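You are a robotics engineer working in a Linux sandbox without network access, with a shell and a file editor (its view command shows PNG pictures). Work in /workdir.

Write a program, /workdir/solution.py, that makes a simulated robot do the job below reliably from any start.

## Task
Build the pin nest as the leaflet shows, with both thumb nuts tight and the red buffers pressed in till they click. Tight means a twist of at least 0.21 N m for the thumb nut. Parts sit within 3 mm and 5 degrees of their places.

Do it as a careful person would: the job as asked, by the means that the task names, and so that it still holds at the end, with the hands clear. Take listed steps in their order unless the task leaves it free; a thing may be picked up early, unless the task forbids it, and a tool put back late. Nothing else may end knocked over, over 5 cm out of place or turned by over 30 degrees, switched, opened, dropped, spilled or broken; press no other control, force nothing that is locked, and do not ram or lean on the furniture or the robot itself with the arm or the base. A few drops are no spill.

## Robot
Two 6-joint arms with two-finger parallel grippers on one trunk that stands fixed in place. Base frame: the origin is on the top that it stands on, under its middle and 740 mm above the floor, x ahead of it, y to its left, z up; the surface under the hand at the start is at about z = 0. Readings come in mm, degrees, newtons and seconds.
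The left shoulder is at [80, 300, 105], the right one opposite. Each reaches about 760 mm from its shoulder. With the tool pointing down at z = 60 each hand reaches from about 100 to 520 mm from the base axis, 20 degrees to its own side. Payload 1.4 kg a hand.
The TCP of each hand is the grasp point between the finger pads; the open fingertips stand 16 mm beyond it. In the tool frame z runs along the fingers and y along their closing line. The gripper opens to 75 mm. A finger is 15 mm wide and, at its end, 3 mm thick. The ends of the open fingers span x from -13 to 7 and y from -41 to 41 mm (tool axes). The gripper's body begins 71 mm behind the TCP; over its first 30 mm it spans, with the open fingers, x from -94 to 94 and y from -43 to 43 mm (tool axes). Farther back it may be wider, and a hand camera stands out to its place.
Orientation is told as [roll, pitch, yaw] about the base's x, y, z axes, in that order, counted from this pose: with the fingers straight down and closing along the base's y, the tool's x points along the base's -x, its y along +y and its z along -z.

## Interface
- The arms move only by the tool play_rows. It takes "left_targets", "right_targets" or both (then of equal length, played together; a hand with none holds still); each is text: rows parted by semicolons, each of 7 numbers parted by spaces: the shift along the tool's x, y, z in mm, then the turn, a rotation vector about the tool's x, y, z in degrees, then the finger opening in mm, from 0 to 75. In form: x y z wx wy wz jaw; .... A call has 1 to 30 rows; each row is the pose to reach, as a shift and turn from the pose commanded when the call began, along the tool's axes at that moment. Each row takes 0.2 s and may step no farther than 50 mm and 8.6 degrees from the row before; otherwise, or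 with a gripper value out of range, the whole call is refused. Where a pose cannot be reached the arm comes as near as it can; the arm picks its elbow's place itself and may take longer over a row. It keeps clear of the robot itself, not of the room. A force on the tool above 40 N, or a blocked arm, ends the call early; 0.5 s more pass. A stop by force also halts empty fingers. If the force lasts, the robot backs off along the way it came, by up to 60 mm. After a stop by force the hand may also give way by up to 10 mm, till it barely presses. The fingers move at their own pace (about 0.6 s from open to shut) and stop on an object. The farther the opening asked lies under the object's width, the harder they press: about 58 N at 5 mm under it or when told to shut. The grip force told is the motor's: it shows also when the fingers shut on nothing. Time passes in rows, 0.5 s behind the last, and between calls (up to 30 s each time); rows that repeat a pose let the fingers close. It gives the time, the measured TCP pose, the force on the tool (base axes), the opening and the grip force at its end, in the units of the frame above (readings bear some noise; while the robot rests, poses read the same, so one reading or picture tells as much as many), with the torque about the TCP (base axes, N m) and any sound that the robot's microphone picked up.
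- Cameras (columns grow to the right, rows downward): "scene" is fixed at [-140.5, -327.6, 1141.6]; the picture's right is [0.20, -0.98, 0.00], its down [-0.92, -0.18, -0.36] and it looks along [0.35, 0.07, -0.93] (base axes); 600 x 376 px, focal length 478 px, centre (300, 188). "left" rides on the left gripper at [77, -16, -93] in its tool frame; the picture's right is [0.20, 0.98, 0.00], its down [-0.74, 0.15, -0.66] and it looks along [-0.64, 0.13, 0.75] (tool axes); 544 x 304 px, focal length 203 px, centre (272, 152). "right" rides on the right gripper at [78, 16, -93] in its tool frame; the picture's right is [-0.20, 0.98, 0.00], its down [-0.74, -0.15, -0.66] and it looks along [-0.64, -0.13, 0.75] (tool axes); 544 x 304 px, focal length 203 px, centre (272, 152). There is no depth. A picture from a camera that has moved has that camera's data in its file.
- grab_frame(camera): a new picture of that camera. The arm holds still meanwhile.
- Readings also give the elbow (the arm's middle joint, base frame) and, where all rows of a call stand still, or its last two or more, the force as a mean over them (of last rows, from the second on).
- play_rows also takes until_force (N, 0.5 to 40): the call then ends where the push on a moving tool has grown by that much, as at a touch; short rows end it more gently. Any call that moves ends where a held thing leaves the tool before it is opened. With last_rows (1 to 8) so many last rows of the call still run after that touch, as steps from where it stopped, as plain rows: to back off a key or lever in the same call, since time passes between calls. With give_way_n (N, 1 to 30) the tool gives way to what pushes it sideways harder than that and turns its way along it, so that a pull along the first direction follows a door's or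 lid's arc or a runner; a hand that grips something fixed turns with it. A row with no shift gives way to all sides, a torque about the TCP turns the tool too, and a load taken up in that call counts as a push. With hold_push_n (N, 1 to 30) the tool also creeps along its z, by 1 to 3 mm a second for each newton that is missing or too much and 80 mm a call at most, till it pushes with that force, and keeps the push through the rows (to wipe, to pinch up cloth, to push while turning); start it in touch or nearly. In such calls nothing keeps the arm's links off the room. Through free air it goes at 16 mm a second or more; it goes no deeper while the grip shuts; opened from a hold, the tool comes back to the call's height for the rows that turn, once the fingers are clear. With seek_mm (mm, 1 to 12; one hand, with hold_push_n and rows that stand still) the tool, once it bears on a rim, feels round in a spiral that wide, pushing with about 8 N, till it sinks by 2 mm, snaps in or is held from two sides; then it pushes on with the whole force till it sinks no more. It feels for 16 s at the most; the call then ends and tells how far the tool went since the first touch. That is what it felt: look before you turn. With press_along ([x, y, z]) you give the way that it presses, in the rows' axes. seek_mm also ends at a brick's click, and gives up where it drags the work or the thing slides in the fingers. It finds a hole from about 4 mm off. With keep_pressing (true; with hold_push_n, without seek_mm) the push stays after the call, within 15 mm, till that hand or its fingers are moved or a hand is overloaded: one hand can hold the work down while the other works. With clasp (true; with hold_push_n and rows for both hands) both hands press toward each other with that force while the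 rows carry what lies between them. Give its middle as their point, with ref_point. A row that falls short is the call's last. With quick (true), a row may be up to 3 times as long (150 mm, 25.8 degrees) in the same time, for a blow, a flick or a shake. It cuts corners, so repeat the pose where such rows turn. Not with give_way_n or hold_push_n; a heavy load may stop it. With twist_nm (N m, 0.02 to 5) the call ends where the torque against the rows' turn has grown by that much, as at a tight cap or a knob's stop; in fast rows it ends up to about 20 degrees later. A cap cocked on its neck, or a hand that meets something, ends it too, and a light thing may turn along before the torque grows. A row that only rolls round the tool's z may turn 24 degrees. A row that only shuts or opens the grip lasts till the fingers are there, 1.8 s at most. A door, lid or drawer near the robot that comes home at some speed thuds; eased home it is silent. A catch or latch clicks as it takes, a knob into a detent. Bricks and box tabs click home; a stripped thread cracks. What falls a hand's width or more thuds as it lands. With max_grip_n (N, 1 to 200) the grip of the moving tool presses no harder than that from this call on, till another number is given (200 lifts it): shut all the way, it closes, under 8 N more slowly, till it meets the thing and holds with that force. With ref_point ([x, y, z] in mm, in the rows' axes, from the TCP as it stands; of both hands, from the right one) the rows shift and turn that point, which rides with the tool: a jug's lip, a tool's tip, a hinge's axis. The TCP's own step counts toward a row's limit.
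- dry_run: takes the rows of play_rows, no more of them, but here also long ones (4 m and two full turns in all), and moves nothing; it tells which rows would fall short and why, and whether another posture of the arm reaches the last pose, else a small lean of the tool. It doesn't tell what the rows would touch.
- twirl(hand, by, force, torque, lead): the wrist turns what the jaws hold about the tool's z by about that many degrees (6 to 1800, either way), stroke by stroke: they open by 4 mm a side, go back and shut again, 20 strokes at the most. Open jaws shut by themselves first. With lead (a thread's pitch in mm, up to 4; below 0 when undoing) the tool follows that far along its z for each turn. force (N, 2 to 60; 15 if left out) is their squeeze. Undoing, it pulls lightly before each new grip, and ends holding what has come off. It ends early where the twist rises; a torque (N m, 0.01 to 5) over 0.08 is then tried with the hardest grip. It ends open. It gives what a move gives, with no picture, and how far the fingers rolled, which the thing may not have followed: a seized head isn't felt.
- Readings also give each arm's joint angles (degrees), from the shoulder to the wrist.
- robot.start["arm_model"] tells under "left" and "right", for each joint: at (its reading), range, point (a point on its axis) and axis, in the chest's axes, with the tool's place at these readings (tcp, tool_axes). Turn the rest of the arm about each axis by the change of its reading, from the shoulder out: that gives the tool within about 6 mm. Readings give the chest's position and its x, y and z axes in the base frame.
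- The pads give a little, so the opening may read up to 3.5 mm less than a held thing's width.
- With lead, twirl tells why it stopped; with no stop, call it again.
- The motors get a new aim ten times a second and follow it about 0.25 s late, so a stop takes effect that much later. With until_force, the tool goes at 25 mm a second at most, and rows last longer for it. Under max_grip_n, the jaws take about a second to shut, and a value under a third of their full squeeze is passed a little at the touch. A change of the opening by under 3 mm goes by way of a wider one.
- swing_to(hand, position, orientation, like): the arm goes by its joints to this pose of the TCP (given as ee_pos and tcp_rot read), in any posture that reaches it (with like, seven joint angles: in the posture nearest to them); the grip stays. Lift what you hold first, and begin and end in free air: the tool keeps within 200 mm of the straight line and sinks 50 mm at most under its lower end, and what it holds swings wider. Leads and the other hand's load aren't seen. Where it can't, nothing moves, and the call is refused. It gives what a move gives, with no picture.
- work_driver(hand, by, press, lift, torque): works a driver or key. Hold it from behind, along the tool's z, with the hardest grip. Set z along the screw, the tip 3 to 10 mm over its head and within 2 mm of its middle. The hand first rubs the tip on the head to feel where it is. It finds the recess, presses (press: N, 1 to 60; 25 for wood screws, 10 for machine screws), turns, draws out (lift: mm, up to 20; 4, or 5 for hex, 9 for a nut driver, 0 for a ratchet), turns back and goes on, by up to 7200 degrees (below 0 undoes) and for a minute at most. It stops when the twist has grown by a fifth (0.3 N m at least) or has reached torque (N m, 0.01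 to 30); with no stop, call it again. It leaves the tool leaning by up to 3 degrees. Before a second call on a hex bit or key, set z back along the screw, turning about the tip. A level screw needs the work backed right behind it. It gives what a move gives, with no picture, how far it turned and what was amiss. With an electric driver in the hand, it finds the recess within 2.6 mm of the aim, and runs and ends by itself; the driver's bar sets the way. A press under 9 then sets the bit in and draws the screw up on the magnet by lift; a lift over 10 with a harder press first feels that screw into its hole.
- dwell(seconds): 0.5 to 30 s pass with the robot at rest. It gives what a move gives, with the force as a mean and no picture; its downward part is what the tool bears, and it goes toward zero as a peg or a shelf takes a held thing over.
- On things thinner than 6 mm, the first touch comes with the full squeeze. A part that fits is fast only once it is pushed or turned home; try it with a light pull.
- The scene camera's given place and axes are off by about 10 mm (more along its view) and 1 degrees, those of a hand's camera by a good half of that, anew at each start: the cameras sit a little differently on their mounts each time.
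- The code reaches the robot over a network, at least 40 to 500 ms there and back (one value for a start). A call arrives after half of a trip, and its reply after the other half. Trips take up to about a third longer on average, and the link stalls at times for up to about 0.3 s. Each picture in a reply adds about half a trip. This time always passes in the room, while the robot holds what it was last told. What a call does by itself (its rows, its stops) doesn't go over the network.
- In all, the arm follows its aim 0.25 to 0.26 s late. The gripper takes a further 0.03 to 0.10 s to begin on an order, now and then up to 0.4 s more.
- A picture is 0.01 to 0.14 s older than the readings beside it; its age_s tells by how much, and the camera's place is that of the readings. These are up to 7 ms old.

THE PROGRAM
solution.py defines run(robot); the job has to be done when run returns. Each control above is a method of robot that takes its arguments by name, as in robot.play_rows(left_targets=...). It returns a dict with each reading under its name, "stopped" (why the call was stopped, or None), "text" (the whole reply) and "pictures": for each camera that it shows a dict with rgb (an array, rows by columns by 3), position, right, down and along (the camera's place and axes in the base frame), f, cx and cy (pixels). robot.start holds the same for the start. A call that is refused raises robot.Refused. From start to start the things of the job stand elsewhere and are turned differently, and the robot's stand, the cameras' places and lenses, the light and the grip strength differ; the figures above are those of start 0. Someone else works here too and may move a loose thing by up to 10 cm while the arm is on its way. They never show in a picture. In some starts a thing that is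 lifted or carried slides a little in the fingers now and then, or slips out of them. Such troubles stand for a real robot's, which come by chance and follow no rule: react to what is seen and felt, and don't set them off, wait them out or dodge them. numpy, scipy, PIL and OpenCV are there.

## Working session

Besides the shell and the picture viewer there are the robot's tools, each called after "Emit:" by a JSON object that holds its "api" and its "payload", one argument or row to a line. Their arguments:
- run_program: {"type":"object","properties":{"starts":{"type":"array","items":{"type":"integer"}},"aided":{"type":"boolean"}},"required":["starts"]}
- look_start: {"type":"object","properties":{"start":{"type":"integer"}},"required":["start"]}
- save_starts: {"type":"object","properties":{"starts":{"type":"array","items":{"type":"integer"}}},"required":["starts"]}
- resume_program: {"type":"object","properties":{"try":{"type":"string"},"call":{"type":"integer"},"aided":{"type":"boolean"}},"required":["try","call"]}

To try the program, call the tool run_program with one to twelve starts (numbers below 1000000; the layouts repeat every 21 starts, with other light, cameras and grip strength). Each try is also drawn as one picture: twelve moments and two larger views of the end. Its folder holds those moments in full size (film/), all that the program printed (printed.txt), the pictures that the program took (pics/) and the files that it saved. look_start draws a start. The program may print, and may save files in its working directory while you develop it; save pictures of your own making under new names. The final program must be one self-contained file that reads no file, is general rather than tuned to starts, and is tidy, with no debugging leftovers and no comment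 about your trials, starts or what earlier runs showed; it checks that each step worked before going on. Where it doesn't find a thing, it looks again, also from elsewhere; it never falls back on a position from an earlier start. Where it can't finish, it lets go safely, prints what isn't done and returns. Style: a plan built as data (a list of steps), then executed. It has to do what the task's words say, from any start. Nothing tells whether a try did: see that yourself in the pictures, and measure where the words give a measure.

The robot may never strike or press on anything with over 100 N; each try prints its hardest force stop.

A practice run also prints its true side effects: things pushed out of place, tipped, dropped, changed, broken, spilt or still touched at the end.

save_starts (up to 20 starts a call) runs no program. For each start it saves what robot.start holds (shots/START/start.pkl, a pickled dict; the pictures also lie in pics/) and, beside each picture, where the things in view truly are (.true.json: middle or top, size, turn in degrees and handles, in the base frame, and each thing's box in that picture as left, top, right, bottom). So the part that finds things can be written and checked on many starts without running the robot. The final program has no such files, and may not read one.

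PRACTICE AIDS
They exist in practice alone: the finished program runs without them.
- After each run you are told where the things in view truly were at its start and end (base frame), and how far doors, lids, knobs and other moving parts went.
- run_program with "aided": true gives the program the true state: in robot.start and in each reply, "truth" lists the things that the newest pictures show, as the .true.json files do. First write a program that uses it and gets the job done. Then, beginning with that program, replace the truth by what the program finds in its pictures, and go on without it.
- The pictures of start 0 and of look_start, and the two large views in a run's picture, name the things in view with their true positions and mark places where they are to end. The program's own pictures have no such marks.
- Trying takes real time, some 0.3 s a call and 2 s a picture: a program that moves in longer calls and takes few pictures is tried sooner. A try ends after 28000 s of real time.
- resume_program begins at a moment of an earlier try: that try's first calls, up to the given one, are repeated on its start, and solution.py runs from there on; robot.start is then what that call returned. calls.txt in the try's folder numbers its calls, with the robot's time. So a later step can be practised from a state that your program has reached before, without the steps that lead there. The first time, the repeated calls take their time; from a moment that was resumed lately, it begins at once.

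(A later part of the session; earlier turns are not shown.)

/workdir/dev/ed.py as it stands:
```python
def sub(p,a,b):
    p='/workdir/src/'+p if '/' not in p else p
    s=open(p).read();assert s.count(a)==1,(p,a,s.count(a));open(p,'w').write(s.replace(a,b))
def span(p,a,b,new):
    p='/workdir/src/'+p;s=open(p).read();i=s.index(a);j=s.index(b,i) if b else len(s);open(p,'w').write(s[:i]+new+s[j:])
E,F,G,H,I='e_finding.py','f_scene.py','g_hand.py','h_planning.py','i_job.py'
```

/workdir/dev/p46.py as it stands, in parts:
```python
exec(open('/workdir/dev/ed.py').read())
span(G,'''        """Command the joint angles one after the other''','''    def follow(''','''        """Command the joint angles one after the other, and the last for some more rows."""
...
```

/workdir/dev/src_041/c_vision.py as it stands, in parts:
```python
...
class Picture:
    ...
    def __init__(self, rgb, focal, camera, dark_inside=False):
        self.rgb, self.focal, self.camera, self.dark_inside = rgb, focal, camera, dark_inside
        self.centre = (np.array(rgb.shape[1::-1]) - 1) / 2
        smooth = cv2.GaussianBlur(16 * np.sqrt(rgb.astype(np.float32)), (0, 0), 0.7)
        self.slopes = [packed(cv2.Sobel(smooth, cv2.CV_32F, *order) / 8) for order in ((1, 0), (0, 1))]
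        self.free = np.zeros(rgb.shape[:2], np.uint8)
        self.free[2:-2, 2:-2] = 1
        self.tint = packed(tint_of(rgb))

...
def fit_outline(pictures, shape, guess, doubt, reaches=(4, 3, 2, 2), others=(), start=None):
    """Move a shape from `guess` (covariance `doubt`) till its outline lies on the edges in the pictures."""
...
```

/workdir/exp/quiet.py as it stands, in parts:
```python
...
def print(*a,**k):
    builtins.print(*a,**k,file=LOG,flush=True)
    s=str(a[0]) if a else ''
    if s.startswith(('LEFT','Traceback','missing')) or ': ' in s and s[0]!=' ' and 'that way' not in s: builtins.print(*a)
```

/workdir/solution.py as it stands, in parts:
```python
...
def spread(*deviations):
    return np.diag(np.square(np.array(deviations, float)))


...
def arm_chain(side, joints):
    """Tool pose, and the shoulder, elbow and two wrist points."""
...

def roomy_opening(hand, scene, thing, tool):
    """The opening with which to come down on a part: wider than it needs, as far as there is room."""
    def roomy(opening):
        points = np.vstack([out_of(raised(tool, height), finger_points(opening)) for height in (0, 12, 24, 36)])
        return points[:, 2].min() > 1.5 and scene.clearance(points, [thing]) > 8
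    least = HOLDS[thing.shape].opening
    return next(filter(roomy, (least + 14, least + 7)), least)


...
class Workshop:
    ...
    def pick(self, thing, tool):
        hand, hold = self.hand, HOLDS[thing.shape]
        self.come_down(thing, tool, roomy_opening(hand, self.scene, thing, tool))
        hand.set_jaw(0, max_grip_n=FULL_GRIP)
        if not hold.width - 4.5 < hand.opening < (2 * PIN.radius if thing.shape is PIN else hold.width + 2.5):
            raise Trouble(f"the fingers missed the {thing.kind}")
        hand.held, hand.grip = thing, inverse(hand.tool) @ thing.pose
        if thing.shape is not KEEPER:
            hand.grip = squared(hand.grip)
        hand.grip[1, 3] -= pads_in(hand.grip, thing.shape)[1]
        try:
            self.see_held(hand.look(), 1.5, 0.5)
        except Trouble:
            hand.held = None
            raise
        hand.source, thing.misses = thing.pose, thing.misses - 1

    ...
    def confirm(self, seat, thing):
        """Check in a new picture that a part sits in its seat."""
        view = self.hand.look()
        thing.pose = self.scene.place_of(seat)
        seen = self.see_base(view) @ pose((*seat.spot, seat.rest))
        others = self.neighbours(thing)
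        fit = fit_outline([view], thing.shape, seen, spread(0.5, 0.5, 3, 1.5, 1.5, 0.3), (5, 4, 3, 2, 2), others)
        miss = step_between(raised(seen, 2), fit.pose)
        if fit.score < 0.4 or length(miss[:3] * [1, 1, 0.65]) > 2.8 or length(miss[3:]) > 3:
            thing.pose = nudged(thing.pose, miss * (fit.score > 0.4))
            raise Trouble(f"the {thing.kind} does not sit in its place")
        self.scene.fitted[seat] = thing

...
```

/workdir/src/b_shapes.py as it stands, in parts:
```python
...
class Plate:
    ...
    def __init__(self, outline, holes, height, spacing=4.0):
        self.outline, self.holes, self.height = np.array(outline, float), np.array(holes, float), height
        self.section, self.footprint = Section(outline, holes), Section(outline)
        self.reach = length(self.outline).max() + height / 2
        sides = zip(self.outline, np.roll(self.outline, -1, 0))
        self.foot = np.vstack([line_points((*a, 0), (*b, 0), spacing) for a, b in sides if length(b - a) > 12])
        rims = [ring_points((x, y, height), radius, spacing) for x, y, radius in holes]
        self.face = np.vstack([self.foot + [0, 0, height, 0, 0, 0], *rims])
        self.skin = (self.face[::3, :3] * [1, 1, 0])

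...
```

```bash
cd /workdir && cat src/f_scene.py src/g_hand.py | grep -v '#D$' | head -560
```

```text
# ---------------------------------------------------------------- what is known of the room

LEAFLET_SLOPE = 1.75


class Trouble(Exception):
    """A step did not work; `place` tells where to look, if that is not at the hand."""

    def __init__(self, text, place=None):
        super().__init__(text)
        self.place = place


class Stopped(Trouble):
    """The robot ended a move by itself."""


class Barred(Trouble):
    """The robot would not let a hand go where it was planned to; nothing has moved."""


def shape_of(kind):
    return KEEPER if kind == "keeper" else KINDS[kind].shape


class Scene:
    """The things on the table, and a height map of whatever else stands there."""

    def __init__(self, models):
        self.models, self.things = models, robot_parts()
        self.base, self.fitted, self.last_seen, self.setbacks = None, {}, {}, 0
        self.clutter, self.surveyed, self.overlooked = np.zeros(FINE.shape), np.zeros(FINE.shape, bool), Counter()

    def named(self, *kinds):
        return [thing for thing in self.things if thing.kind in kinds]

    def loose(self, *kinds):
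        return [thing for thing in self.named(*kinds) if thing not in self.fitted.values()]

    def place_of(self, seat):
        return self.base.pose @ pose((*seat.spot, seat.rest))

    def missing(self):
        """How many parts of each kind are not accounted for."""
        return Counter(seat.kind for seat in SEATS) - Counter(thing.kind for thing in self.things)

    def besides(self, *left_out):
        return [thing for thing in self.things if thing not in left_out]

    def calibrate(self, views):
        """Find the plates in the views and calibrate the arms on them; tells whether that worked."""
        plates, sightings = find_plates(views)
        if "base" not in plates or {sighting.view.model for sighting in sightings} != set(self.models):
            return False
        for slack in (3, 1, 0):
            adjust(self.models, sightings)
            for view in views:
                view.camera = nudged(view.model.camera(view.joints), view.error)
            if slack:
                sightings = sightings_of(plates.values(), views, self.things, slack)
        self.base = base = plates["base"]
        self.things += plates.values()
        ways = [base.pose, base.pose @ pose(axes=rot_z(180))]
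        base.pose = max(ways, key=lambda way: sum(fit_outline([s.view], BASE, way, s.view.doubt_at(base.place), (2, 2)).score
                                                  for s in sightings if s.thing is base))
        self.things += [Thing("stud", STUD, base.pose @ pose((*place, BASE.height))) for place in STUD_PLACES]
        if "keeper" in plates:
            self.things.append(Thing("plate rest", PLATE_REST, raised(plates["keeper"].pose, -KEEPER_REST)))
        adjust(self.models, sightings_of(plates.values(), views, self.things, 1))
        return True

    def forget(self, thing):
        self.things.remove(thing)
        self.fitted = {seat: other for seat, other in self.fitted.items() if other is not thing}
        self.last_seen[thing.kind] = thing.middle

    def seen_again(self, thing, views):
        """The pose in which the views show a known thing, or None if they show that it has gone."""
        chosen, others = near_views(views, thing.place), self.besides(thing)
        chosen = [view for view in chosen if view.outline(thing.shape, thing.pose, others)[3] > 0.45]
        if len(chosen) < 2:
            return thing.pose
        fit = fit_outline(chosen, thing.shape, thing.pose, resting_doubt(thing.pose, 3), others=others)
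        if thing.kind in KINDS:
            sureness = judge(chosen, KINDS[thing.kind], fit.pose, others)
        else:
            sureness = max(fit_outline([view], thing.shape, fit.pose, view.doubt_at(thing.place), (3, 2, 2), others).score
                           for view in chosen)
        moved = length(step_between(thing.pose, fit.pose)[:2]) > 6
        easily_tipped = thing in self.loose("sleeve", "nut", "buffer")
        return None if sureness < 0.45 + 0.15 * (moved or easily_tipped) else fit.pose if moved else thing.pose

    def follow_base(self, views):
        """If the base has been pushed, take note of that for all that is on it."""
        found = None if self.seen_again(self.base, views) is self.base.pose else find_plates(views)[0].get("base")
        if found and length(found.place - self.base.place) < 130:
            move = turned_like(found.pose, self.base.pose, 180) @ inverse(self.base.pose)
            for thing in (self.base, *self.named("stud"), *self.fitted.values()):
                thing.pose = move @ thing.pose

    def find_in_seats(self, views):
        """Look for missing parts in the holes and on the studs, where they may have fallen."""
        for seat, name in itertools.product(SEATS, KINDS):
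            if name in self.missing() and shape_of(name) is shape_of(seat.kind) and seat not in self.fitted:
                places = [raised(self.place_of(seat), height) for height in np.arange(0, seat.caught - seat.rest + 1, 2.5)]
                scores = [judge(near_views(views, place[:3, 3]), KINDS[name], place, self.things) for place in places]
                if max(scores) > 0.6:
                    self.things.append(Thing(name, shape_of(name), places[np.argmax(scores)]))

    def note_seated(self):
        """Count the loose parts that sit in a seat of their kind as fitted."""
        for seat in SEATS:
            for thing in self.loose(seat.kind):
                offset = into(self.place_of(seat), thing.place)
                slack = {NUT: 10, BUFFER: 7.5}.get(thing.shape, 6)
                if seat not in self.fitted and length(offset[:2]) < 2.5 and abs(offset[2]) < slack and lean_of(thing.pose) < 2.5:
                    self.fitted[seat] = thing

    def check_round(self, point, views):
        """Check the parts near a point that may have moved, and forget those that have gone."""
        for thing in self.loose(*KINDS, "keeper") + [self.fitted[seat] for seat in NUT_SEATS + BUFFER_SEATS if seat in self.fitted]:
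            if not thing.fastened and length((thing.place - point)[:2]) < 220:
                if (place := self.seen_again(thing, views)) is None:
                    self.forget(thing)
                else:
                    thing.pose = place

    def add_found(self, things):
        """Take up new parts; the clutter must make room for them."""
        self.things += things
        for thing in things:
            self.clutter[thing.distance(FINE.points + thing.middle[2] * UP) < 20] = 0
        self.note_seated()

    def take_stock(self, views, region=True):
        """Look for all that is missing; within the clutter only for what has never been found."""
        if "keeper" in self.missing():
            self.things += find_keeper(views, self.things)
        self.find_in_seats(views)
        self.add_found(find_parts(views, self.missing(), self.things, region & (self.clutter == 0)))
        if never_found := self.missing() & self.overlooked:
            self.add_found(find_parts(views, never_found, self.things, region & (self.clutter > 0)))
            self.overlooked &= self.missing()

    def share_in_clutter(self, thing):
        return np.mean(self.clutter[FINE.cells(out_of(thing.pose, thing.shape.skin))] > 0)

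    def find_fallen(self, views):
        """Look for missing parts in any posture near where they were last seen."""
        for name, point in self.last_seen.items():
            if name in KINDS and name in self.missing():
                found = find_askew(views, name, point, self.things)
                self.add_found([thing for thing in found if self.share_in_clutter(thing) < 0.6][:1])

    def map_clutter(self, views):
        """Give a height to all that is neither table nor a known thing.

        What is small is taken as low and what is large as high; on the far side, that is a leaflet leaning back.
        """
        foreign, count = fused(views, unlike_wood, 12)
        self.surveyed, self.overlooked = count > 0, self.missing()
        taken = (foreign > 0.75) & self.surveyed
        for thing in self.things:
            level = FINE.points + thing.middle[2] * UP * (thing.shape.height < 100) + UP
            taken &= thing.distance(level) > 14
        taken = cv2.morphologyEx(taken.astype(np.uint8), cv2.MORPH_OPEN, np.ones((4, 4), np.uint8))
        taken = cv2.morphologyEx(taken, cv2.MORPH_CLOSE, np.ones((9, 9), np.uint8))
        depth = cv2.distanceTransform(taken, cv2.DIST_L2, 5) * FINE.cell
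        labels = cv2.connectedComponents(taken)[1]
        large = np.isin(labels, labels[depth > 62])
        boards = np.maximum.accumulate(large & (FINE.points[..., 0] > 420))
        heights = np.where(large, np.clip(2.9 * depth - 18, 0, 130), 30.0 * taken)
        heights[boards] = (LEAFLET_SLOPE * FINE.cell * np.cumsum(boards, 0))[boards]
        self.clutter = cv2.dilate(heights, np.ones((4, 4), np.uint8))

    def clearance(self, points, ignore=()):
        """The least distance of the points from the things and the clutter, up to 25 mm."""
        heights = self.clutter[FINE.cells(points)]
        least = np.min(np.where(heights > 0, points[:, 2] - heights, 25), initial=25)
        low, high = points.min(0), points.max(0)
        for thing in self.besides(*ignore):
            middle, span = thing.middle, thing.shape.reach + 25
            if np.all(middle > low - span) and np.all(middle < high + span):
                near = points[np.abs(points - middle).max(1) < span]
                least = np.min(thing.distance(near), initial=least)
        return float(least)

    def free_spots(self, radius, ignore=()):
        """Places on the table with bare wood all round them."""
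        spots = np.array(list(itertools.product(range(130, 440, 25), range(-650, 651, 25), [0.0])))
        patch = table_shifts(radius, 12) + 5 * UP
        return [spot for spot in spots if self.surveyed[FINE.cells(spot + patch)].all() and self.clearance(spot + patch, ignore) > 8]


# ---------------------------------------------------------------- moving a hand

FRICTION_LAG = np.array([0.45, 0.95, 0.85, 0.68, 0.78, 0.85])
USUAL_LAGS = np.outer([-1, 0, 1], FRICTION_LAG)
STIFFNESS = np.array([80, 80, 80, 10, 10, 10]) * DEG
LEAST_MOVE = np.array([0.1, 0.12, 0.12, 0.14, 0.14, 0.3])
WEIGHTS = {PIN: 3.1, KEEPER: 2.0, SLEEVE: 0.2, NUT: 0.2, BUFFER: 0.05}


@cache
def finger_points(jaw):
    points = []
    for z in (16, 12, 8, 4, 0, -6, -12, -20, -28, -38, -50, -62):
        far = np.interp(z, (-62, -38, 13, 16), (-58, -54, -8, -6))
        thickness = np.interp(z, (-52, -12, 16), (25, 7.5, 3))
        for x in np.linspace(far, 6.7, int((6.7 - far) / 6) + 2):
            outer = 3 + (thickness - 3) * np.interp(x, (far, far / 2), (0.4, 1))
            points += [(x, way * (jaw / 2 + y), z) for way in (-1, 1) for y in (0, outer)]
    return np.array(points)


def body_points(side):
    rails = itertools.product(np.linspace(-92, 6, 8), np.linspace(-48, 48, 8), [-69])
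    carriage = [(x, y, z) for x, z in ((-93, -54), (-75, -47)) for y in np.linspace(-48, 48, 8)]
    camera = itertools.product((62, 80, 97), -side * np.array([-4, 16, 36]), (-83, -105, -125))
    barrel = [ring_points((-44, 0, z), 46, 20)[:, :3] for z in (-100, -135, -170, -205)]
    return np.vstack([list(rails), carriage, list(camera), *barrel])


def unwound(steps):
    """The same steps, with rotation vectors that go on past half a turn instead of flipping."""
    for before, step in zip(steps, steps[1:]):
        step[3:] = min(step[3:], step[3:] - 360 * unit(step[3:]), key=lambda turn: length(turn - before[3:]))
    return steps


class Hand:
    """One arm. Poses given to it and told by it are true ones; it allows for friction and for the arm's errors."""

    def __init__(self, robot, name):
        self.robot, self.name, self.side = robot, name, SIDES[name]
        self.command = tool_reading(robot.start, name)
        self.model = ArmModel(self.side, inverse(self.command) @ camera_reading(robot.start["pictures"][name]))
        self.reply, self.reading, self.play = robot.start, joints_for(self.side, self.command), np.zeros(6)
        self.jaw, self.held, self.grip, self.heard, self.lags = 75.0, None, None, "", USUAL_LAGS
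        self.source, self.stance, self.barred = None, self.command, []
        self.body = body_points(self.side)

    @property
    def joints(self):
        return self.reading + self.play

    @property
    def tool(self):
        return self.model.tool(self.joints)

    @property
    def opening(self):
        return self.reply[self.name + "_gripper_width"]

    @property
    def gripping(self):
        return self.opening > 5

    @property
    def snapped(self):
        """Whether a catch was heard to take, and not to give again since."""
        return max(self.heard.rfind("snap"), self.heard.rfind("click")) > self.heard.rfind("pop")

    @property
    def twist(self):
        """The torque with which something resists a clockwise turn of the hand."""
        return self.reply[self.name + "_ft_torque"][2]

    def solved(self, tool, near, slack=2):
        """Joint angles for a pose, or the rough ones given if the arm is not in its usual posture."""
        joints = joints_for(self.side, tool)
        return joints if np.all(np.abs(joints - near) < slack) else near

    def note(self, reply):
        reading = self.solved(tool_reading(reply, self.name), np.delete(reply[self.name + "_joint angles"], 2))
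        self.play = np.clip(self.play - (reading - self.reading), -BACKLASH, BACKLASH)
        self.reply, self.reading = reply, reading
        self.heard += reply["text"].partition("heard:")[2]

    def call(self, control, **arguments):
        try:
            self.note(getattr(self.robot, control)(**arguments))
        except self.robot.Refused as refusal:
            raise Trouble(f"the robot refused a move: {refusal}") from refusal

    def steps_to(self, commands):
        return [step_between(pose(), inverse(self.command) @ command) for command in commands]

    def rows(self, steps):
        return {self.name + "_targets": ";".join(" ".join(f"{value:.3f}" for value in (*step, self.jaw)) for step in steps)}

    def may_follow(self, waypoints, goal):
        """Whether the robot, which keeps clear of itself, would let the hand get to the end of a way and on to a goal."""
        path = [joints for start, end in zip([self.joints, *waypoints], waypoints)
                for joints in np.linspace(start, end, int(np.abs(end - start).max() / 18) + 2)[1:]]
        path = [*path[::-(len(path) // 29 + 1)][::-1], goal]
        try:
            text = self.robot.dry_run(**self.rows(unwound(self.steps_to([tool_at(self.side, joints) for joints in path]))))["text"]
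        except self.robot.Refused:
            return True
        short = [int(row) for row in re.findall(r"\d+", text.partition("fall short:")[2].partition("(")[0])]
        return max(short, default=-1) < len(path) - 1

    def give_up_stance(self, text):
        """The trouble of a stance that has proved to be blocked; it is not tried again."""
        self.barred.append(self.stance)
        self.take_over()
        return Trouble(text)

    def send(self, commands, **options):
        """Play commanded poses as rows."""
        for first in range(0, len(commands), 30):
            batch = commands[first:first + 30]
            self.call("play_rows", **self.rows(self.steps_to(batch)), **options)
            self.command, stopped = batch[-1], self.reply["stopped"]
            if stopped:
                self.take_over()
                raise Stopped(stopped)
            if "out of reach" in self.reply["text"]:
                miss = step_between(tool_reading(self.reply, self.name), self.command)
                if length(miss[:3]) > 30 or length(miss[3:]) > 12:
                    raise self.give_up_stance(f"the {self.name} hand cannot reach so far")
                self.take_over()
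            if self.held is not None and not self.gripping:
                raise Trouble(f"the {self.held.kind} has left the fingers")

    def swing_to(self, command):
        angles = Rotation.from_matrix(command[:3, :3] @ FINGERS_DOWN).as_euler("xyz", degrees=True)
        self.call("swing_to", hand=self.name, position=command[:3, 3].tolist(), orientation=angles.tolist(),
                  like=list(self.reply[self.name + "_joint angles"]))
        self.command = command

    def take_over(self):
        """After a move that the robot has ended or cut short, command the present pose so that the command is known again.

        If the robot will not have that pose, as when a joint has been forced past its end, the arm is lifted out of it.
        """
        self.command, inside = tool_reading(self.reply, self.name), self.reading.clip(JOINT_MIN + 2, JOINT_MAX - 2)
        lifted = [tool_at(self.side, inside - [0, shoulder, elbow, 0, 0, 0]) for shoulder, elbow in ((6, 0), (0, 6), (8, 14))]
        for command in (self.command, *lifted):
            with suppress(Trouble):
                return self.swing_to(command)

    def check_command(self):
        """Take over afresh if the arm, in free air, rests at a joint's end or farther from its command than friction explains."""
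        if joint_room(self.reading) < 0 or not np.abs(joints_for(self.side, self.command) - self.reading).max() < 2.4:
            self.lags = USUAL_LAGS
            self.take_over()

    def between(self, start, end, pace):
        """Joint angles from start to end, no more than `pace` mm a row apart."""
        whole = step_between(tool_at(self.side, start), tool_at(self.side, end))
        for count in itertools.count(max(int(length(whole[:3]) / pace), 1)):
            path = np.linspace(start, end, count + 1)
            tools = [tool_at(self.side, joints) for joints in path]
            steps = np.array([step_between(a, b) for a, b in zip(tools, tools[1:])])
            if length(steps[:, :3]).max() <= pace and length(steps[:, 3:]).max() <= min(pace / 2, 7.5):
                return list(path[1:])

    def slopes(self, joints, point):
        """How a point of the hand moves, in mm for a degree of each joint."""
        places = [out_of(self.model.tool(joints + 0.1 * row), point) for row in np.eye(7, 6, -1)]
        return (np.array(places[1:]) - places[0]).T / 0.1

    def strain(self, joints, point, force):
        """How far the joints must be told beyond where they are to push with a force at a point of the hand."""
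        return force @ self.slopes(joints, point) / DEG / 1000 / STIFFNESS

    def aim(self, joints, way):
        """The command that brings the joints to these angles when they come the given way, with their load."""
        edges = np.where(np.abs(way) > LEAST_MOVE, np.sign(way), 0).astype(int) + 1
        aim = joints - self.play * (edges == 1) + self.lags[edges, range(6)]
        if self.held is not None:
            shape = self.held.shape
            aim += self.strain(joints, out_of(self.grip, shape.height / 2 * UP), WEIGHTS[shape] * UP)
        return aim

    def run(self, aims, pace=42, rest=2):
        """Command the joint angles one after the other, and the last for some more rows."""
        path = [self.solved(self.command, self.reading, 45)]
        for aim in aims:
            path += self.between(path[-1], aim, pace)
        self.send([tool_at(self.side, joints) for joints in path[1:] + path[-1:] * rest])

    def follow(self, waypoints, pace=42, rest=2, pause=0):
        """Go through the given joint angles, leading each joint by its friction."""
        aims = [self.aim(end, end - start) for start, end in zip([self.joints, *waypoints], waypoints)]
        self.run([aim for aim in aims[:-1] for _ in range(1 + pause)] + aims[-1:], pace, rest)
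        if rest and length(step_between(self.tool, self.model.tool(waypoints[-1]))[:3]) > 30:
            raise self.give_up_stance(f"something holds the {self.name} hand back")

    def shift(self, step):
        """Turn the joints a little in free air, and learn from it how far each one trails."""
        start, told = self.joints, np.abs(step) > LEAST_MOVE
        self.run([self.aim(start + step, step)], 10)
        short = start + step - self.joints
        short = short.clip(-0.8, 0.8) * told * (np.abs(short).max() < 2.5)
        back, forth = self.lags[[0, 2]] + np.where([step < 0, step > 0], 0.65, 0.3) * short
        friction = ((forth - back) / 2).clip(FRICTION_LAG / 2, FRICTION_LAG + 0.6)
        self.lags = ((back + forth) / 2).clip(-1.8, 1.8) + np.outer([-1, 0, 1], friction)

    def line_to(self, goal, spacing=12):
        """Joint angles along a straight line of the tool."""
        start, step = self.tool, step_between(self.tool, goal)
        count = int(max(length(step[:3]) / spacing, length(step[3:]) / 4)) + 1
        path = [self.model.joints(nudged(start, step * k / count)) for k in range(1, count + 1)]
        if min(map(joint_room, path)) < -3:
            raise Trouble(f"the {self.name} hand cannot go there in a straight line")
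        return list(np.clip(path, JOINT_MIN + 1, JOINT_MAX - 1))

    def slide(self, goal, pace=20):
        self.follow(self.line_to(goal), pace)

    def rise(self, height):
        """Go straight up by this much, or as far as the arm reaches."""
        goals = [raised(self.tool, share * height) for share in (1, 0.7, 0.4, 0.2)]
        goal = next((goal for goal in goals if joint_room(self.model.joints(goal)) > -1), None)
        self.follow([self.joints - [0, height / 7, 0, 0, 0, 0]] if goal is None else self.line_to(goal), 20)

    def settle(self, goal, point, tolerance=1.5, tries=3):
        """Work the joints out of their friction till a point of the hand is where it should be."""
        wanted = self.model.joints(goal)
        for _ in range(tries):
            if length(out_of(goal, point) - out_of(self.tool, point)) < tolerance:
                break
            self.shift(wanted - self.joints)

    def landing(self, point, target):
        """The turns of the shoulder's pitch and of the wrist that take a point of the hand to a target."""
        step = np.zeros(6)
        step[[1, 3, 4]] = np.linalg.solve(self.slopes(self.joints, point)[:, [1, 3, 4]], target - out_of(self.tool, point))
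        return step

    def trim(self, point, target, tries=4):
        """Turn the wrist till the shoulder alone would set a point of the hand down on the target."""
        for _ in range(tries):
            step = self.landing(point, target) * [0, 0, 0, 1, 1, 0]
            if np.abs(step).max() < 0.17:
                break
            self.shift(step)

    def land(self, point, target, wobble=()):
        """Lower a point of the hand to a target by the shoulder alone; a wobble of the wrist eases it into a hole."""
        step = self.landing(point, target) * [0, 1, 0, 0, 0, 0]
        aim = self.aim(self.joints + step, step)
        circle = [aim + [0, 0, 0, *(size * rot_z(60 * k)[:2, 0]), 0] for k, size in enumerate(wobble)]
        self.run([*self.between(self.solved(self.command, self.reading, 45), aim, 5), aim, *circle, aim], rest=1)

    def reach_down(self, point, target):
        """Bring a point of the hand, which is a little over a target in free air, right onto it.

        Close to the arm's foot, the shoulder alone would tilt the hand too much.
        """
        if length((target - arm_foot(self.side))[:2]) < 125:
            goal = pose(target - out_of(self.tool, point)) @ self.tool
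            self.slide(goal, 5)
            return self.settle(goal, point, 2)
        self.trim(point, target, 2)
        self.land(point, target)
        for _ in range(3):
            step = self.landing(point, target)
            if length(out_of(self.tool, point) - target) > 2:
                self.shift(step)

    def press(self, goal, point, force, pace=8):
        """Go down to a pose in a straight line, then bear down at a point of the hand without bending the wrist."""
        path = self.line_to(goal, 6)
        aims = [self.aim(end, path[-1] - self.joints) for end in path]
        self.run([*aims, aims[-1] + self.strain(path[-1], point, -force * UP)], pace)

    def yaw_about(self, centre):
        """The tool's yaw, counted from the direction in which a point lies from the arm."""
        return (yaw_of(self.tool) - heading(centre - arm_foot(self.side)) + 180) % 360 - 180

    def spin(self, tool, centre, yaw, pace, jaw, **options):
        """Set the jaws, then turn a tool pose about the upright line through a point, from the present yaw to this one."""
        trailing = step_between(tool_reading(self.reply, self.name), self.command)[5]
        start, ahead = self.yaw_about(centre) + trailing, heading(centre - arm_foot(self.side)) - yaw_of(tool)
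        turns = ahead + np.linspace(start, yaw, int(abs(yaw - start) / pace) + 2)[1:]
        path = [self.model.joints(pose(centre, rot_z(turn)) @ pose(-centre) @ tool) for turn in turns]
        if min(map(joint_room, path)) < 0:
            raise Trouble(f"the {self.name} hand cannot turn so far")
        aims = [tool_at(self.side, self.aim(end, end - before)) for before, end in zip([self.joints, *path], path)]
        first = [self.command] * (jaw != self.jaw)
        self.jaw = jaw
        self.send([*first, *aims, aims[-1]], quick=True, **options)

    def set_jaw(self, opening, **options):
        self.jaw = opening
        self.send([self.command], **options)

    def wait(self, seconds):
        self.run([], rest=round(seconds / 0.2))

    def points(self, joints, jaw, load=None):
        """Points on the hand, on its wrist and on what it carries."""
        tool = self.model.tool(joints)
        _, elbow, wrist, knuckle = arm_chain(self.side, joints)[1]
        links = np.linspace(elbow, wrist, 6)[2:, None] + 38 * np.array([[1, 0, 0], [-1, 0, 0], [0, 1, 0], [0, -1, 0], [0, 0, -1]])
        own = [finger_points(round(jaw)), self.body] + ([] if load is None else [load])
        return np.vstack([out_of(tool, np.vstack(own)), links.reshape(-1, 3)])

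    def load(self):
        return None if self.held is None else out_of(self.grip, self.held.shape.skin)

    def grab(self):
        reply = self.robot.grab_frame(camera=self.name)
        frame = reply["pictures"][self.name]
        self.heard += reply["text"].partition("heard:")[2]
        self.reading = self.solved(camera_reading(frame) @ inverse(self.model.told_mount), self.reading, 20)
        return frame, self.joints, self.opening

    def look(self):
        frame, joints, jaw = self.grab()
        return View(frame, self.model, joints, jaw)


SURVEY = ([(swing, -12, 98, 76, 66, 90) for swing in (-105, -65, -25, 15, 50)]
          + [(swing, 0, 92, 82, 90, 0) for swing in (55, 0, -55)]
          + [(swing, -5, 90, 81, 115, -90) for swing in (-60, -20, 20, 60)])
PARKED = np.array([-60.0, -12, 98, 76, 90, 0])
```

```bash
cd /workdir && python3 - <<'E'
exec(open('/workdir/dev/ed.py').read())
sub(H,"def roomy_opening(hand, scene, thing, tool):","def roomy_opening(scene, thing, tool):")
sub(I,"roomy_opening(hand, self.scene, thing, tool)","roomy_opening(self.scene, thing, tool)")
sub(G,"_, elbow, wrist, knuckle = arm_chain(self.side, joints)[1]","_, elbow, wrist, _ = arm_chain(self.side, joints)[1]")
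sub('/workdir/src/b_shapes.py',"self.outline, self.holes, self.height = np.array(outline, float), np.array(holes, float), height","self.outline, self.height = np.array(outline, float), height")
sub('/workdir/src/c_vision.py',"        self.rgb, self.focal, self.camera, self.dark_inside = rgb, focal, camera, dark_inside\n","        self.focal, self.camera, self.dark_inside = focal, camera, dark_inside\n        self.rgb = rgb  #D\n")
sub(I,"""        fit = fit_outline([view], thing.shape, seen, spread(0.5, 0.5, 3, 1.5, 1.5, 0.3), (5, 4, 3, 2, 2), others)
""","""        doubt = spread(0.5, 0.5, 1 if thing.fastened else 3, 1.5, 1.5, 0.3)
        fit = fit_outline([view], thing.shape, seen, doubt, (5, 4, 3, 2, 2), others)
""")
E
grep -n "\.holes\|\.rgb" src/*.py exp/*.py | head; python3 build.py final && python3 -c "
import solution; print('ok')"
```

```text
src/c_vision.py:40:        self.rgb = rgb  #D
exp/dbg.py:8:    im=cv2.resize(np.ascontiguousarray(view.rgb[...,::-1]),None,fx=2,fy=2,interpolation=cv2.INTER_CUBIC)
exp/dbg.py:61:    with open(n+'.views','wb') as f: pickle.dump((point,[(v.rgb,v.focal,v.model.side,v.joints,v.camera,v.free) for v in views],list(truths(w))),f)
exp/e4.py:5:    w.shots.append((tag,view.rgb,view.focal,hand.joints,hand.opening,t.pose,f.pose,w.robot.truth))
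ok
```

Emit:
{"api": "run_program", "payload": {
  "starts": [210,211,212,213,214,215]
}}

```text
start 210: the program ran to its end; ended at 4901 s after 3007 calls; force stops 0; side effects: none; picture: runs/048_start210/film.png
truly, at the start (base frame, mm): brass datum pin middle [163.0, 20.0, 35.0], turned -61.0 degrees; steel nest pin middle [462.0, -312.0, 35.0], turned -5.0 degrees; steel nest pin middle [172.0, -214.0, 35.0], turned 73.0 degrees; steel nest pin middle [431.0, -149.0, 35.0], turned 172.0 degrees; steel nest pin middle [451.0, 29.0, 35.0], turned -103.0 degrees; keeper plate middle [413.0, -600.0, 20.0], turned -92.0 degrees; spacer sleeve middle [64.0, -455.0, 6.0], turned -99.0 degrees; spacer sleeve middle [176.0, -419.0, 6.0], turned 8.0 degrees; thumb nut middle [170.0, -349.0, 8.0], turned -1.0 degrees; push-in buffer middle [272.0, -695.0, 15.0], turned 123.0 degrees; thumb nut middle [138.0, -465.0, 8.0], turned 83.0 degrees; push-in buffer middle [58.0, -693.0, 15.0], turned 15.0 degrees; window cover middle [385.0, 330.0, 8.0], turned -90.0 degrees; white light module middle [350.0, 215.0, 15.0], turned -90.0 degrees; nest base middle [310.0, -300.0, 24.0], turned -90.0 degrees; red light module middle [350.0, 165.0, 15.0], turned -90.0 degrees
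truly, at the end (base frame, mm): brass datum pin middle [310.0, -300.0, 41.0], turned -135.0 degrees; steel nest pin middle [310.0, -341.0, 41.0], turned 159.0 degrees; steel nest pin middle [310.0, -258.0, 41.0], turned 140.0 degrees; steel nest pin middle [346.0, -279.0, 41.0], turned 74.0 degrees; steel nest pin middle [346.0, -321.0, 41.0], turned 52.0 degrees; steel nest pin middle [274.0, -320.0, 41.0], turned -74.0 degrees; steel nest pin middle [274.0, -279.0, 41.0], turned -104.0 degrees; keeper plate middle [310.0, -299.0, 34.0], turned 90.0 degrees; push-in buffer middle [263.0, -206.0, 23.0], turned -85.0 degrees; thumb nut middle [310.0, -395.0, 45.0], turned -175.0 degrees; push-in buffer middle [263.0, -394.0, 23.0], turned 76.0 degrees; buffer holder middle [245.0, -635.0, 8.0], turned -90.0 degrees; ring light housing middle [240.0, 330.0, 14.0], turned -90.0 degrees; nest base middle [310.0, -300.0, 24.0], turned -90.0 degrees; plate rest middle [412.0, -600.0, 8.0], turned -92.0 degrees; window cover middle [385.0, 330.0, 8.0], turned -90.0 degrees
thumb nut 2 on its stud: stopped in row 10 (right hand): the held thing left the tool; the commanded pose is now the measured one
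thumb nut 2 tight: the nut does not come tight
thumb nut 2 tight: the fingers missed the nut
thumb nut 2 tight: the nut does not come tight
thumb nut 2 tight: the fingers missed the nut
thumb nut 2 tight: the nut does not come tight
thumb nut 2 tight: the nut does not come tight
thumb nut 2 tight: the nut does not come tight
thumb nut 2 tight: the nut does not come tight
thumb nut 2 tight: the fingers missed the nut
thumb nut 2 tight: the nut does not come tight
thumb nut 2 tight: the nut does not come tight
thumb nut 2 tight: the nut does not come tight
thumb nut 2 tight: the nut does not come tight
thumb nut 2 tight: the nut does not come tight
thumb nut 2 tight: the nut does not come tight
The pin nest is built.

start 211: the program ran to its end; ended at 1114 s after 651 calls; force stops 0; side effects: none; picture: runs/048_start211/film.png
truly, at the start (base frame, mm): brass datum pin middle [438.0, 91.0, 35.0], turned 149.0 degrees; steel nest pin middle [386.0, 397.0, 35.0], turned 125.0 degrees; steel nest pin middle [283.0, 511.0, 16.0], turned 134.0 degrees; steel nest pin middle [513.0, 461.0, 35.0], turned -92.0 degrees; steel nest pin middle [419.0, 221.0, 35.0], turned -15.0 degrees; steel nest pin middle [422.0, 161.0, 35.0], turned -87.0 degrees; keeper plate middle [400.0, -147.0, 20.0], turned -83.0 degrees; spacer sleeve middle [200.0, 93.0, 6.0], turned -18.0 degrees; spacer sleeve middle [231.0, -85.0, 6.0], turned -160.0 degrees; thumb nut middle [228.0, -347.0, 8.0], turned -68.0 degrees; push-in buffer middle [86.0, -96.0, 15.0], turned 108.0 degrees; thumb nut middle [196.0, 149.0, 8.0], turned 92.0 degrees; push-in buffer middle [464.0, 30.0, 15.0], turned -109.0 degrees; plate rest middle [400.0, -147.0, 8.0], turned -83.0 degrees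; buffer holder middle [245.0, -235.0, 8.0], turned -90.0 degrees; pin holder middle [243.0, 369.0, 9.0], turned -101.0 degrees
truly, at the end (base frame, mm): brass datum pin middle [310.0, 100.0, 41.0], turned 134.0 degrees; steel nest pin middle [274.0, 79.0, 41.0], turned 176.0 degrees; steel nest pin middle [310.0, 141.0, 41.0], turned 170.0 degrees; steel nest pin middle [274.0, 121.0, 41.0], turned 109.0 degrees; steel nest pin middle [310.0, 59.0, 41.0], turned -167.0 degrees; steel nest pin middle [346.0, 121.0, 41.0], turned -16.0 degrees; steel nest pin middle [346.0, 79.0, 41.0], turned -132.0 degrees; keeper plate middle [310.0, 100.0, 34.0], turned -90.0 degrees; thumb nut middle [310.0, 195.0, 46.0], turned 168.0 degrees; push-in buffer middle [263.0, 6.0, 23.0], turned 150.0 degrees; thumb nut middle [310.0, 5.0, 45.0], turned 176.0 degrees; push-in buffer middle [263.0, 194.0, 23.0], turned -54.0 degrees; red light module middle [250.0, 565.0, 15.0], turned -90.0 degrees; green cap box middle [180.0, -640.0, 22.0], turned -85.0 degrees; red light module middle [250.0, 615.0, 15.0], turned -90.0 degrees; yellow cap box middle [90.0, -635.0, 22.0], turned -94.0 degrees
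buffer 2 in its hole: the buffer does not find its place
The pin nest is built.

start 212: the program ran to its end; ended at 1229 s after 742 calls; force stops 0; side effects: none; picture: runs/048_start212/film.png
truly, at the start (base frame, mm): brass datum pin middle [444.0, -132.0, 35.0], turned 47.0 degrees; steel nest pin middle [145.0, 180.0, 16.0], turned 134.0 degrees; steel nest pin middle [443.0, 94.0, 35.0], turned -74.0 degrees; steel nest pin middle [438.0, -49.0, 35.0], turned 144.0 degrees; steel nest pin middle [86.0, -10.0, 35.0], turned 179.0 degrees; steel nest pin middle [354.0, 299.0, 35.0], turned 9.0 degrees; steel nest pin middle [145.0, 248.0, 35.0], turned -169.0 degrees; keeper plate middle [408.0, -377.0, 20.0], turned -85.0 degrees; spacer sleeve middle [161.0, -158.0, 6.0], turned 106.0 degrees; spacer sleeve middle [256.0, -365.0, 6.0], turned -92.0 degrees; thumb nut middle [144.0, -228.0, 8.0], turned -80.0 degrees; thumb nut middle [165.0, -34.0, 8.0], turned 15.0 degrees; push-in buffer middle [210.0, -214.0, 15.0], turned -126.0 degrees; red light module middle [350.0, 365.0, 15.0], turned -90.0 degrees; plate rest middle [408.0, -377.0, 8.0], turned -85.0 degrees; white light module middle [300.0, 365.0, 15.0], turned -90.0 degrees
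truly, at the end (base frame, mm): brass datum pin middle [310.0, -100.0, 41.0], turned 63.0 degrees; steel nest pin middle [274.0, -121.0, 41.0], turned -138.0 degrees; steel nest pin middle [310.0, -141.0, 41.0], turned 177.0 degrees; steel nest pin middle [346.0, -79.0, 41.0], turned 119.0 degrees; steel nest pin middle [346.0, -121.0, 41.0], turned 149.0 degrees; steel nest pin middle [310.0, -59.0, 41.0], turned -79.0 degrees; steel nest pin middle [274.0, -79.0, 41.0], turned 124.0 degrees; keeper plate middle [310.0, -100.0, 34.0], turned -90.0 degrees; thumb nut middle [310.0, -5.0, 46.0], turned 161.0 degrees; push-in buffer middle [263.0, -194.0, 23.0], turned -50.0 degrees; thumb nut middle [310.0, -195.0, 45.0], turned 111.0 degrees; push-in buffer middle [263.0, -6.0, 23.0], turned -111.0 degrees; red light module middle [250.0, 415.0, 15.0], turned -90.0 degrees; buffer holder middle [245.0, -435.0, 8.0], turned -90.0 degrees; red light module middle [300.0, 415.0, 15.0], turned -90.0 degrees; module holder middle [300.0, 390.0, 5.0], turned -90.0 degrees
steel pin 3 in its hole: stopped in row 9 (left hand): the held thing left the tool; the commanded pose is now the measured one
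steel pin 5 in its hole: the steel pin does not find its place
steel pin 6 in its hole: the left hand cannot get there that way
steel pin 6 in its hole: stopped in row 16 (left hand): the held thing left the tool; the commanded pose is now the measured one
The pin nest is built.

start 213: the program ran to its end; ended at 1015 s after 606 calls; force stops 0; side effects: none; picture: runs/048_start213/film.png
truly, at the start (base frame, mm): brass datum pin middle [301.0, 91.0, 35.0], turned 54.0 degrees; steel nest pin middle [124.0, 49.0, 35.0], turned 2.0 degrees; steel nest pin middle [217.0, -465.0, 35.0], turned -2.0 degrees; steel nest pin middle [99.0, -48.0, 35.0], turned -73.0 degrees; steel nest pin middle [139.0, -209.0, 35.0], turned 114.0 degrees; steel nest pin middle [136.0, -137.0, 35.0], turned -116.0 degrees; steel nest pin middle [448.0, -109.0, 35.0], turned -131.0 degrees; keeper plate middle [396.0, -618.0, 20.0], turned -100.0 degrees; spacer sleeve middle [425.0, -333.0, 6.0], turned 96.0 degrees; thumb nut middle [120.0, -699.0, 8.0], turned -169.0 degrees; push-in buffer middle [63.0, -471.0, 15.0], turned -144.0 degrees; thumb nut middle [433.0, -248.0, 8.0], turned -116.0 degrees; push-in buffer middle [153.0, -352.0, 15.0], turned -28.0 degrees; window cover middle [385.0, 330.0, 8.0], turned -90.0 degrees; white light module middle [350.0, 215.0, 15.0], turned -90.0 degrees; nest base middle [310.0, -300.0, 24.0], turned -90.0 degrees
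truly, at the end (base frame, mm): brass datum pin middle [310.0, -300.0, 41.0], turned 26.0 degrees; steel nest pin middle [310.0, -341.0, 41.0], turned -102.0 degrees; steel nest pin middle [310.0, -259.0, 41.0], turned 14.0 degrees; steel nest pin middle [346.0, -321.0, 41.0], turned -178.0 degrees; steel nest pin middle [274.0, -279.0, 41.0], turned -140.0 degrees; steel nest pin middle [346.0, -279.0, 41.0], turned -132.0 degrees; steel nest pin middle [274.0, -321.0, 41.0], turned -160.0 degrees; keeper plate middle [310.0, -300.0, 34.0], turned -90.0 degrees; spacer sleeve middle [309.0, -395.0, 24.0], turned 68.0 degrees; thumb nut middle [310.0, -205.0, 46.0], turned 60.0 degrees; thumb nut middle [310.0, -395.0, 45.0], turned -43.0 degrees; push-in buffer middle [263.0, -206.0, 23.0], turned 158.0 degrees; camera body middle [230.0, 615.0, 26.0], turned -90.0 degrees; buffer holder middle [245.0, -635.0, 8.0], turned -90.0 degrees; ring light housing middle [240.0, 330.0, 14.0], turned -90.0 degrees; nest base middle [310.0, -300.0, 24.0], turned -90.0 degrees
brass pin in the middle hole: the brass pin is not where it was
buffer 2 in its hole: the buffer does not find its place
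The pin nest is built.

start 214: the program ran to its end; ended at 1348 s after 631 calls; force stops 0; side effects: none; picture: runs/048_start214/film.png
truly, at the start (base frame, mm): brass datum pin middle [453.0, 85.0, 35.0], turned 4.0 degrees; steel nest pin middle [175.0, -115.0, 35.0], turned -1.0 degrees; steel nest pin middle [124.0, -35.0, 35.0], turned -76.0 degrees; steel nest pin middle [106.0, 122.0, 35.0], turned -23.0 degrees; steel nest pin middle [427.0, -76.0, 35.0], turned -41.0 degrees; steel nest pin middle [423.0, 226.0, 16.0], turned 128.0 degrees; steel nest pin middle [147.0, 206.0, 35.0], turned 96.0 degrees; keeper plate middle [375.0, -353.0, 20.0], turned -85.0 degrees; spacer sleeve middle [402.0, -529.0, 6.0], turned 36.0 degrees; thumb nut middle [265.0, -351.0, 8.0], turned 26.0 degrees; push-in buffer middle [91.0, -428.0, 15.0], turned 136.0 degrees; thumb nut middle [495.0, -427.0, 8.0], turned -33.0 degrees; push-in buffer middle [208.0, -192.0, 15.0], turned 77.0 degrees; red light module middle [350.0, 365.0, 15.0], turned -90.0 degrees; plate rest middle [375.0, -353.0, 8.0], turned -85.0 degrees; white light module middle [300.0, 365.0, 15.0], turned -90.0 degrees
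truly, at the end (base frame, mm): brass datum pin middle [310.0, -100.0, 41.0], turned -27.0 degrees; steel nest pin middle [310.0, -59.0, 41.0], turned 44.0 degrees; steel nest pin middle [346.0, -79.0, 41.0], turned -150.0 degrees; steel nest pin middle [346.0, -121.0, 41.0], turned -178.0 degrees; steel nest pin middle [310.0, -142.0, 41.0], turned -131.0 degrees; steel nest pin middle [274.0, -79.0, 41.0], turned -169.0 degrees; steel nest pin middle [274.0, -121.0, 41.0], turned 21.0 degrees; keeper plate middle [310.0, -100.0, 34.0], turned -90.0 degrees; spacer sleeve middle [310.0, -5.0, 24.0], turned 150.0 degrees; thumb nut middle [310.0, -195.0, 45.0], turned 154.0 degrees; push-in buffer middle [263.0, -6.0, 23.0], turned 18.0 degrees; thumb nut middle [310.0, -5.0, 46.0], turned -179.0 degrees; push-in buffer middle [263.0, -194.0, 23.0], turned 32.0 degrees; ring light housing middle [240.0, 530.0, 14.0], turned -90.0 degrees; buffer holder middle [245.0, -435.0, 8.0], turned -90.0 degrees; red light module middle [250.0, 415.0, 15.0], turned -90.0 degrees
sleeve 2 on its stud: the sleeve does not go down
buffer 2 in its hole: the right hand cannot reach so far
buffer 2 in its hole: the right hand cannot reach so far
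buffer 2 clicked home: the buffer has not clicked
The pin nest is built.

start 215: the program ran to its end; ended at 998 s after 589 calls; force stops 0; side effects: none; picture: runs/048_start215/film.png
truly, at the start (base frame, mm): brass datum pin middle [295.0, 349.0, 35.0], turned 60.0 degrees; steel nest pin middle [271.0, 97.0, 35.0], turned 6.0 degrees; steel nest pin middle [376.0, 134.0, 35.0], turned 162.0 degrees; steel nest pin middle [396.0, 5.0, 35.0], turned -62.0 degrees; steel nest pin middle [92.0, 177.0, 35.0], turned -139.0 degrees; steel nest pin middle [380.0, -140.0, 35.0], turned -80.0 degrees; steel nest pin middle [126.0, -33.0, 35.0], turned -6.0 degrees; keeper plate middle [347.0, -304.0, 20.0], turned -87.0 degrees; spacer sleeve middle [141.0, 72.0, 6.0], turned 20.0 degrees; spacer sleeve middle [190.0, -191.0, 6.0], turned 25.0 degrees; thumb nut middle [185.0, -253.0, 8.0], turned -165.0 degrees; push-in buffer middle [157.0, -142.0, 15.0], turned -164.0 degrees; thumb nut middle [133.0, -193.0, 8.0], turned 149.0 degrees; push-in buffer middle [92.0, -83.0, 15.0], turned 138.0 degrees; plate rest middle [347.0, -304.0, 8.0], turned -87.0 degrees; red light module middle [300.0, 415.0, 15.0], turned -90.0 degrees
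truly, at the end (base frame, mm): brass datum pin middle [260.0, -50.0, 41.0], turned -17.0 degrees; steel nest pin middle [224.0, -70.0, 41.0], turned -54.0 degrees; steel nest pin middle [296.0, -71.0, 41.0], turned 87.0 degrees; steel nest pin middle [260.0, -91.0, 41.0], turned -47.0 degrees; steel nest pin middle [224.0, -29.0, 41.0], turned 85.0 degrees; steel nest pin middle [260.0, -9.0, 41.0], turned -6.0 degrees; steel nest pin middle [296.0, -29.0, 41.0], turned -52.0 degrees; keeper plate middle [260.0, -50.0, 34.0], turned 90.0 degrees; thumb nut middle [260.0, -145.0, 45.0], turned -80.0 degrees; push-in buffer middle [213.0, -144.0, 23.0], turned 165.0 degrees; thumb nut middle [260.0, 45.0, 46.0], turned -107.0 degrees; push-in buffer middle [213.0, 44.0, 23.0], turned -118.0 degrees; red light module middle [200.0, 465.0, 15.0], turned -90.0 degrees; red light module middle [200.0, 415.0, 15.0], turned -90.0 degrees; ring light housing middle [190.0, 580.0, 14.0], turned -90.0 degrees; white light module middle [250.0, 415.0, 15.0], turned -90.0 degrees
brass pin in the middle hole: stopped in row 4 (left hand): the held thing left the tool; the commanded pose is now the measured one
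thumb nut 1 on its stud: the hand does not get to the nut
buffer 2 clicked home: the buffer has not clicked
The pin nest is built.
```

```bash
cd /workdir && ls -la --time-style=full-iso runs/048_start21*/film.png runs/048_start21*/calls.txt; ls runs/048_start210 | head; ls runs/048_start210/pics | wc -l; head -c 1500 runs/048_start210/log.txt; echo; grep -n "left the tool\|heard" runs/048_start210/calls.txt | head -40
```

```text
-rw-r--r-- 1 agent agent   70672 1970-01-01 00:00:00.000000000 +0000 runs/048_start210/calls.txt
-rw-r--r-- 1 agent agent 1497144 1970-01-01 00:00:00.000000000 +0000 runs/048_start210/film.png
-rw-r--r-- 1 agent agent   14328 1970-01-01 00:00:00.000000000 +0000 runs/048_start211/calls.txt
-rw-r--r-- 1 agent agent 1734868 1970-01-01 00:00:00.000000000 +0000 runs/048_start211/film.png
-rw-r--r-- 1 agent agent   16370 1970-01-01 00:00:00.000000000 +0000 runs/048_start212/calls.txt
-rw-r--r-- 1 agent agent 1630439 1970-01-01 00:00:00.000000000 +0000 runs/048_start212/film.png
-rw-r--r-- 1 agent agent   13259 1970-01-01 00:00:00.000000000 +0000 runs/048_start213/calls.txt
-rw-r--r-- 1 agent agent 1718464 1970-01-01 00:00:00.000000000 +0000 runs/048_start213/film.png
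-rw-r--r-- 1 agent agent   13950 1970-01-01 00:00:00.000000000 +0000 runs/048_start214/calls.txt
-rw-r--r-- 1 agent agent 1697859 1970-01-01 00:00:00.000000000 +0000 runs/048_start214/film.png
-rw-r--r-- 1 agent agent   12869 1970-01-01 00:00:00.000000000 +0000 runs/048_start215/calls.txt
-rw-r--r-- 1 agent agent 1630865 1970-01-01 00:00:00.000000000 +0000 runs/048_start215/film.png
calls.txt
film
film.png
pics
printed.txt
solution.py
1054
head: cannot open 'runs/048_start210/log.txt' for reading: No such file or directory
```

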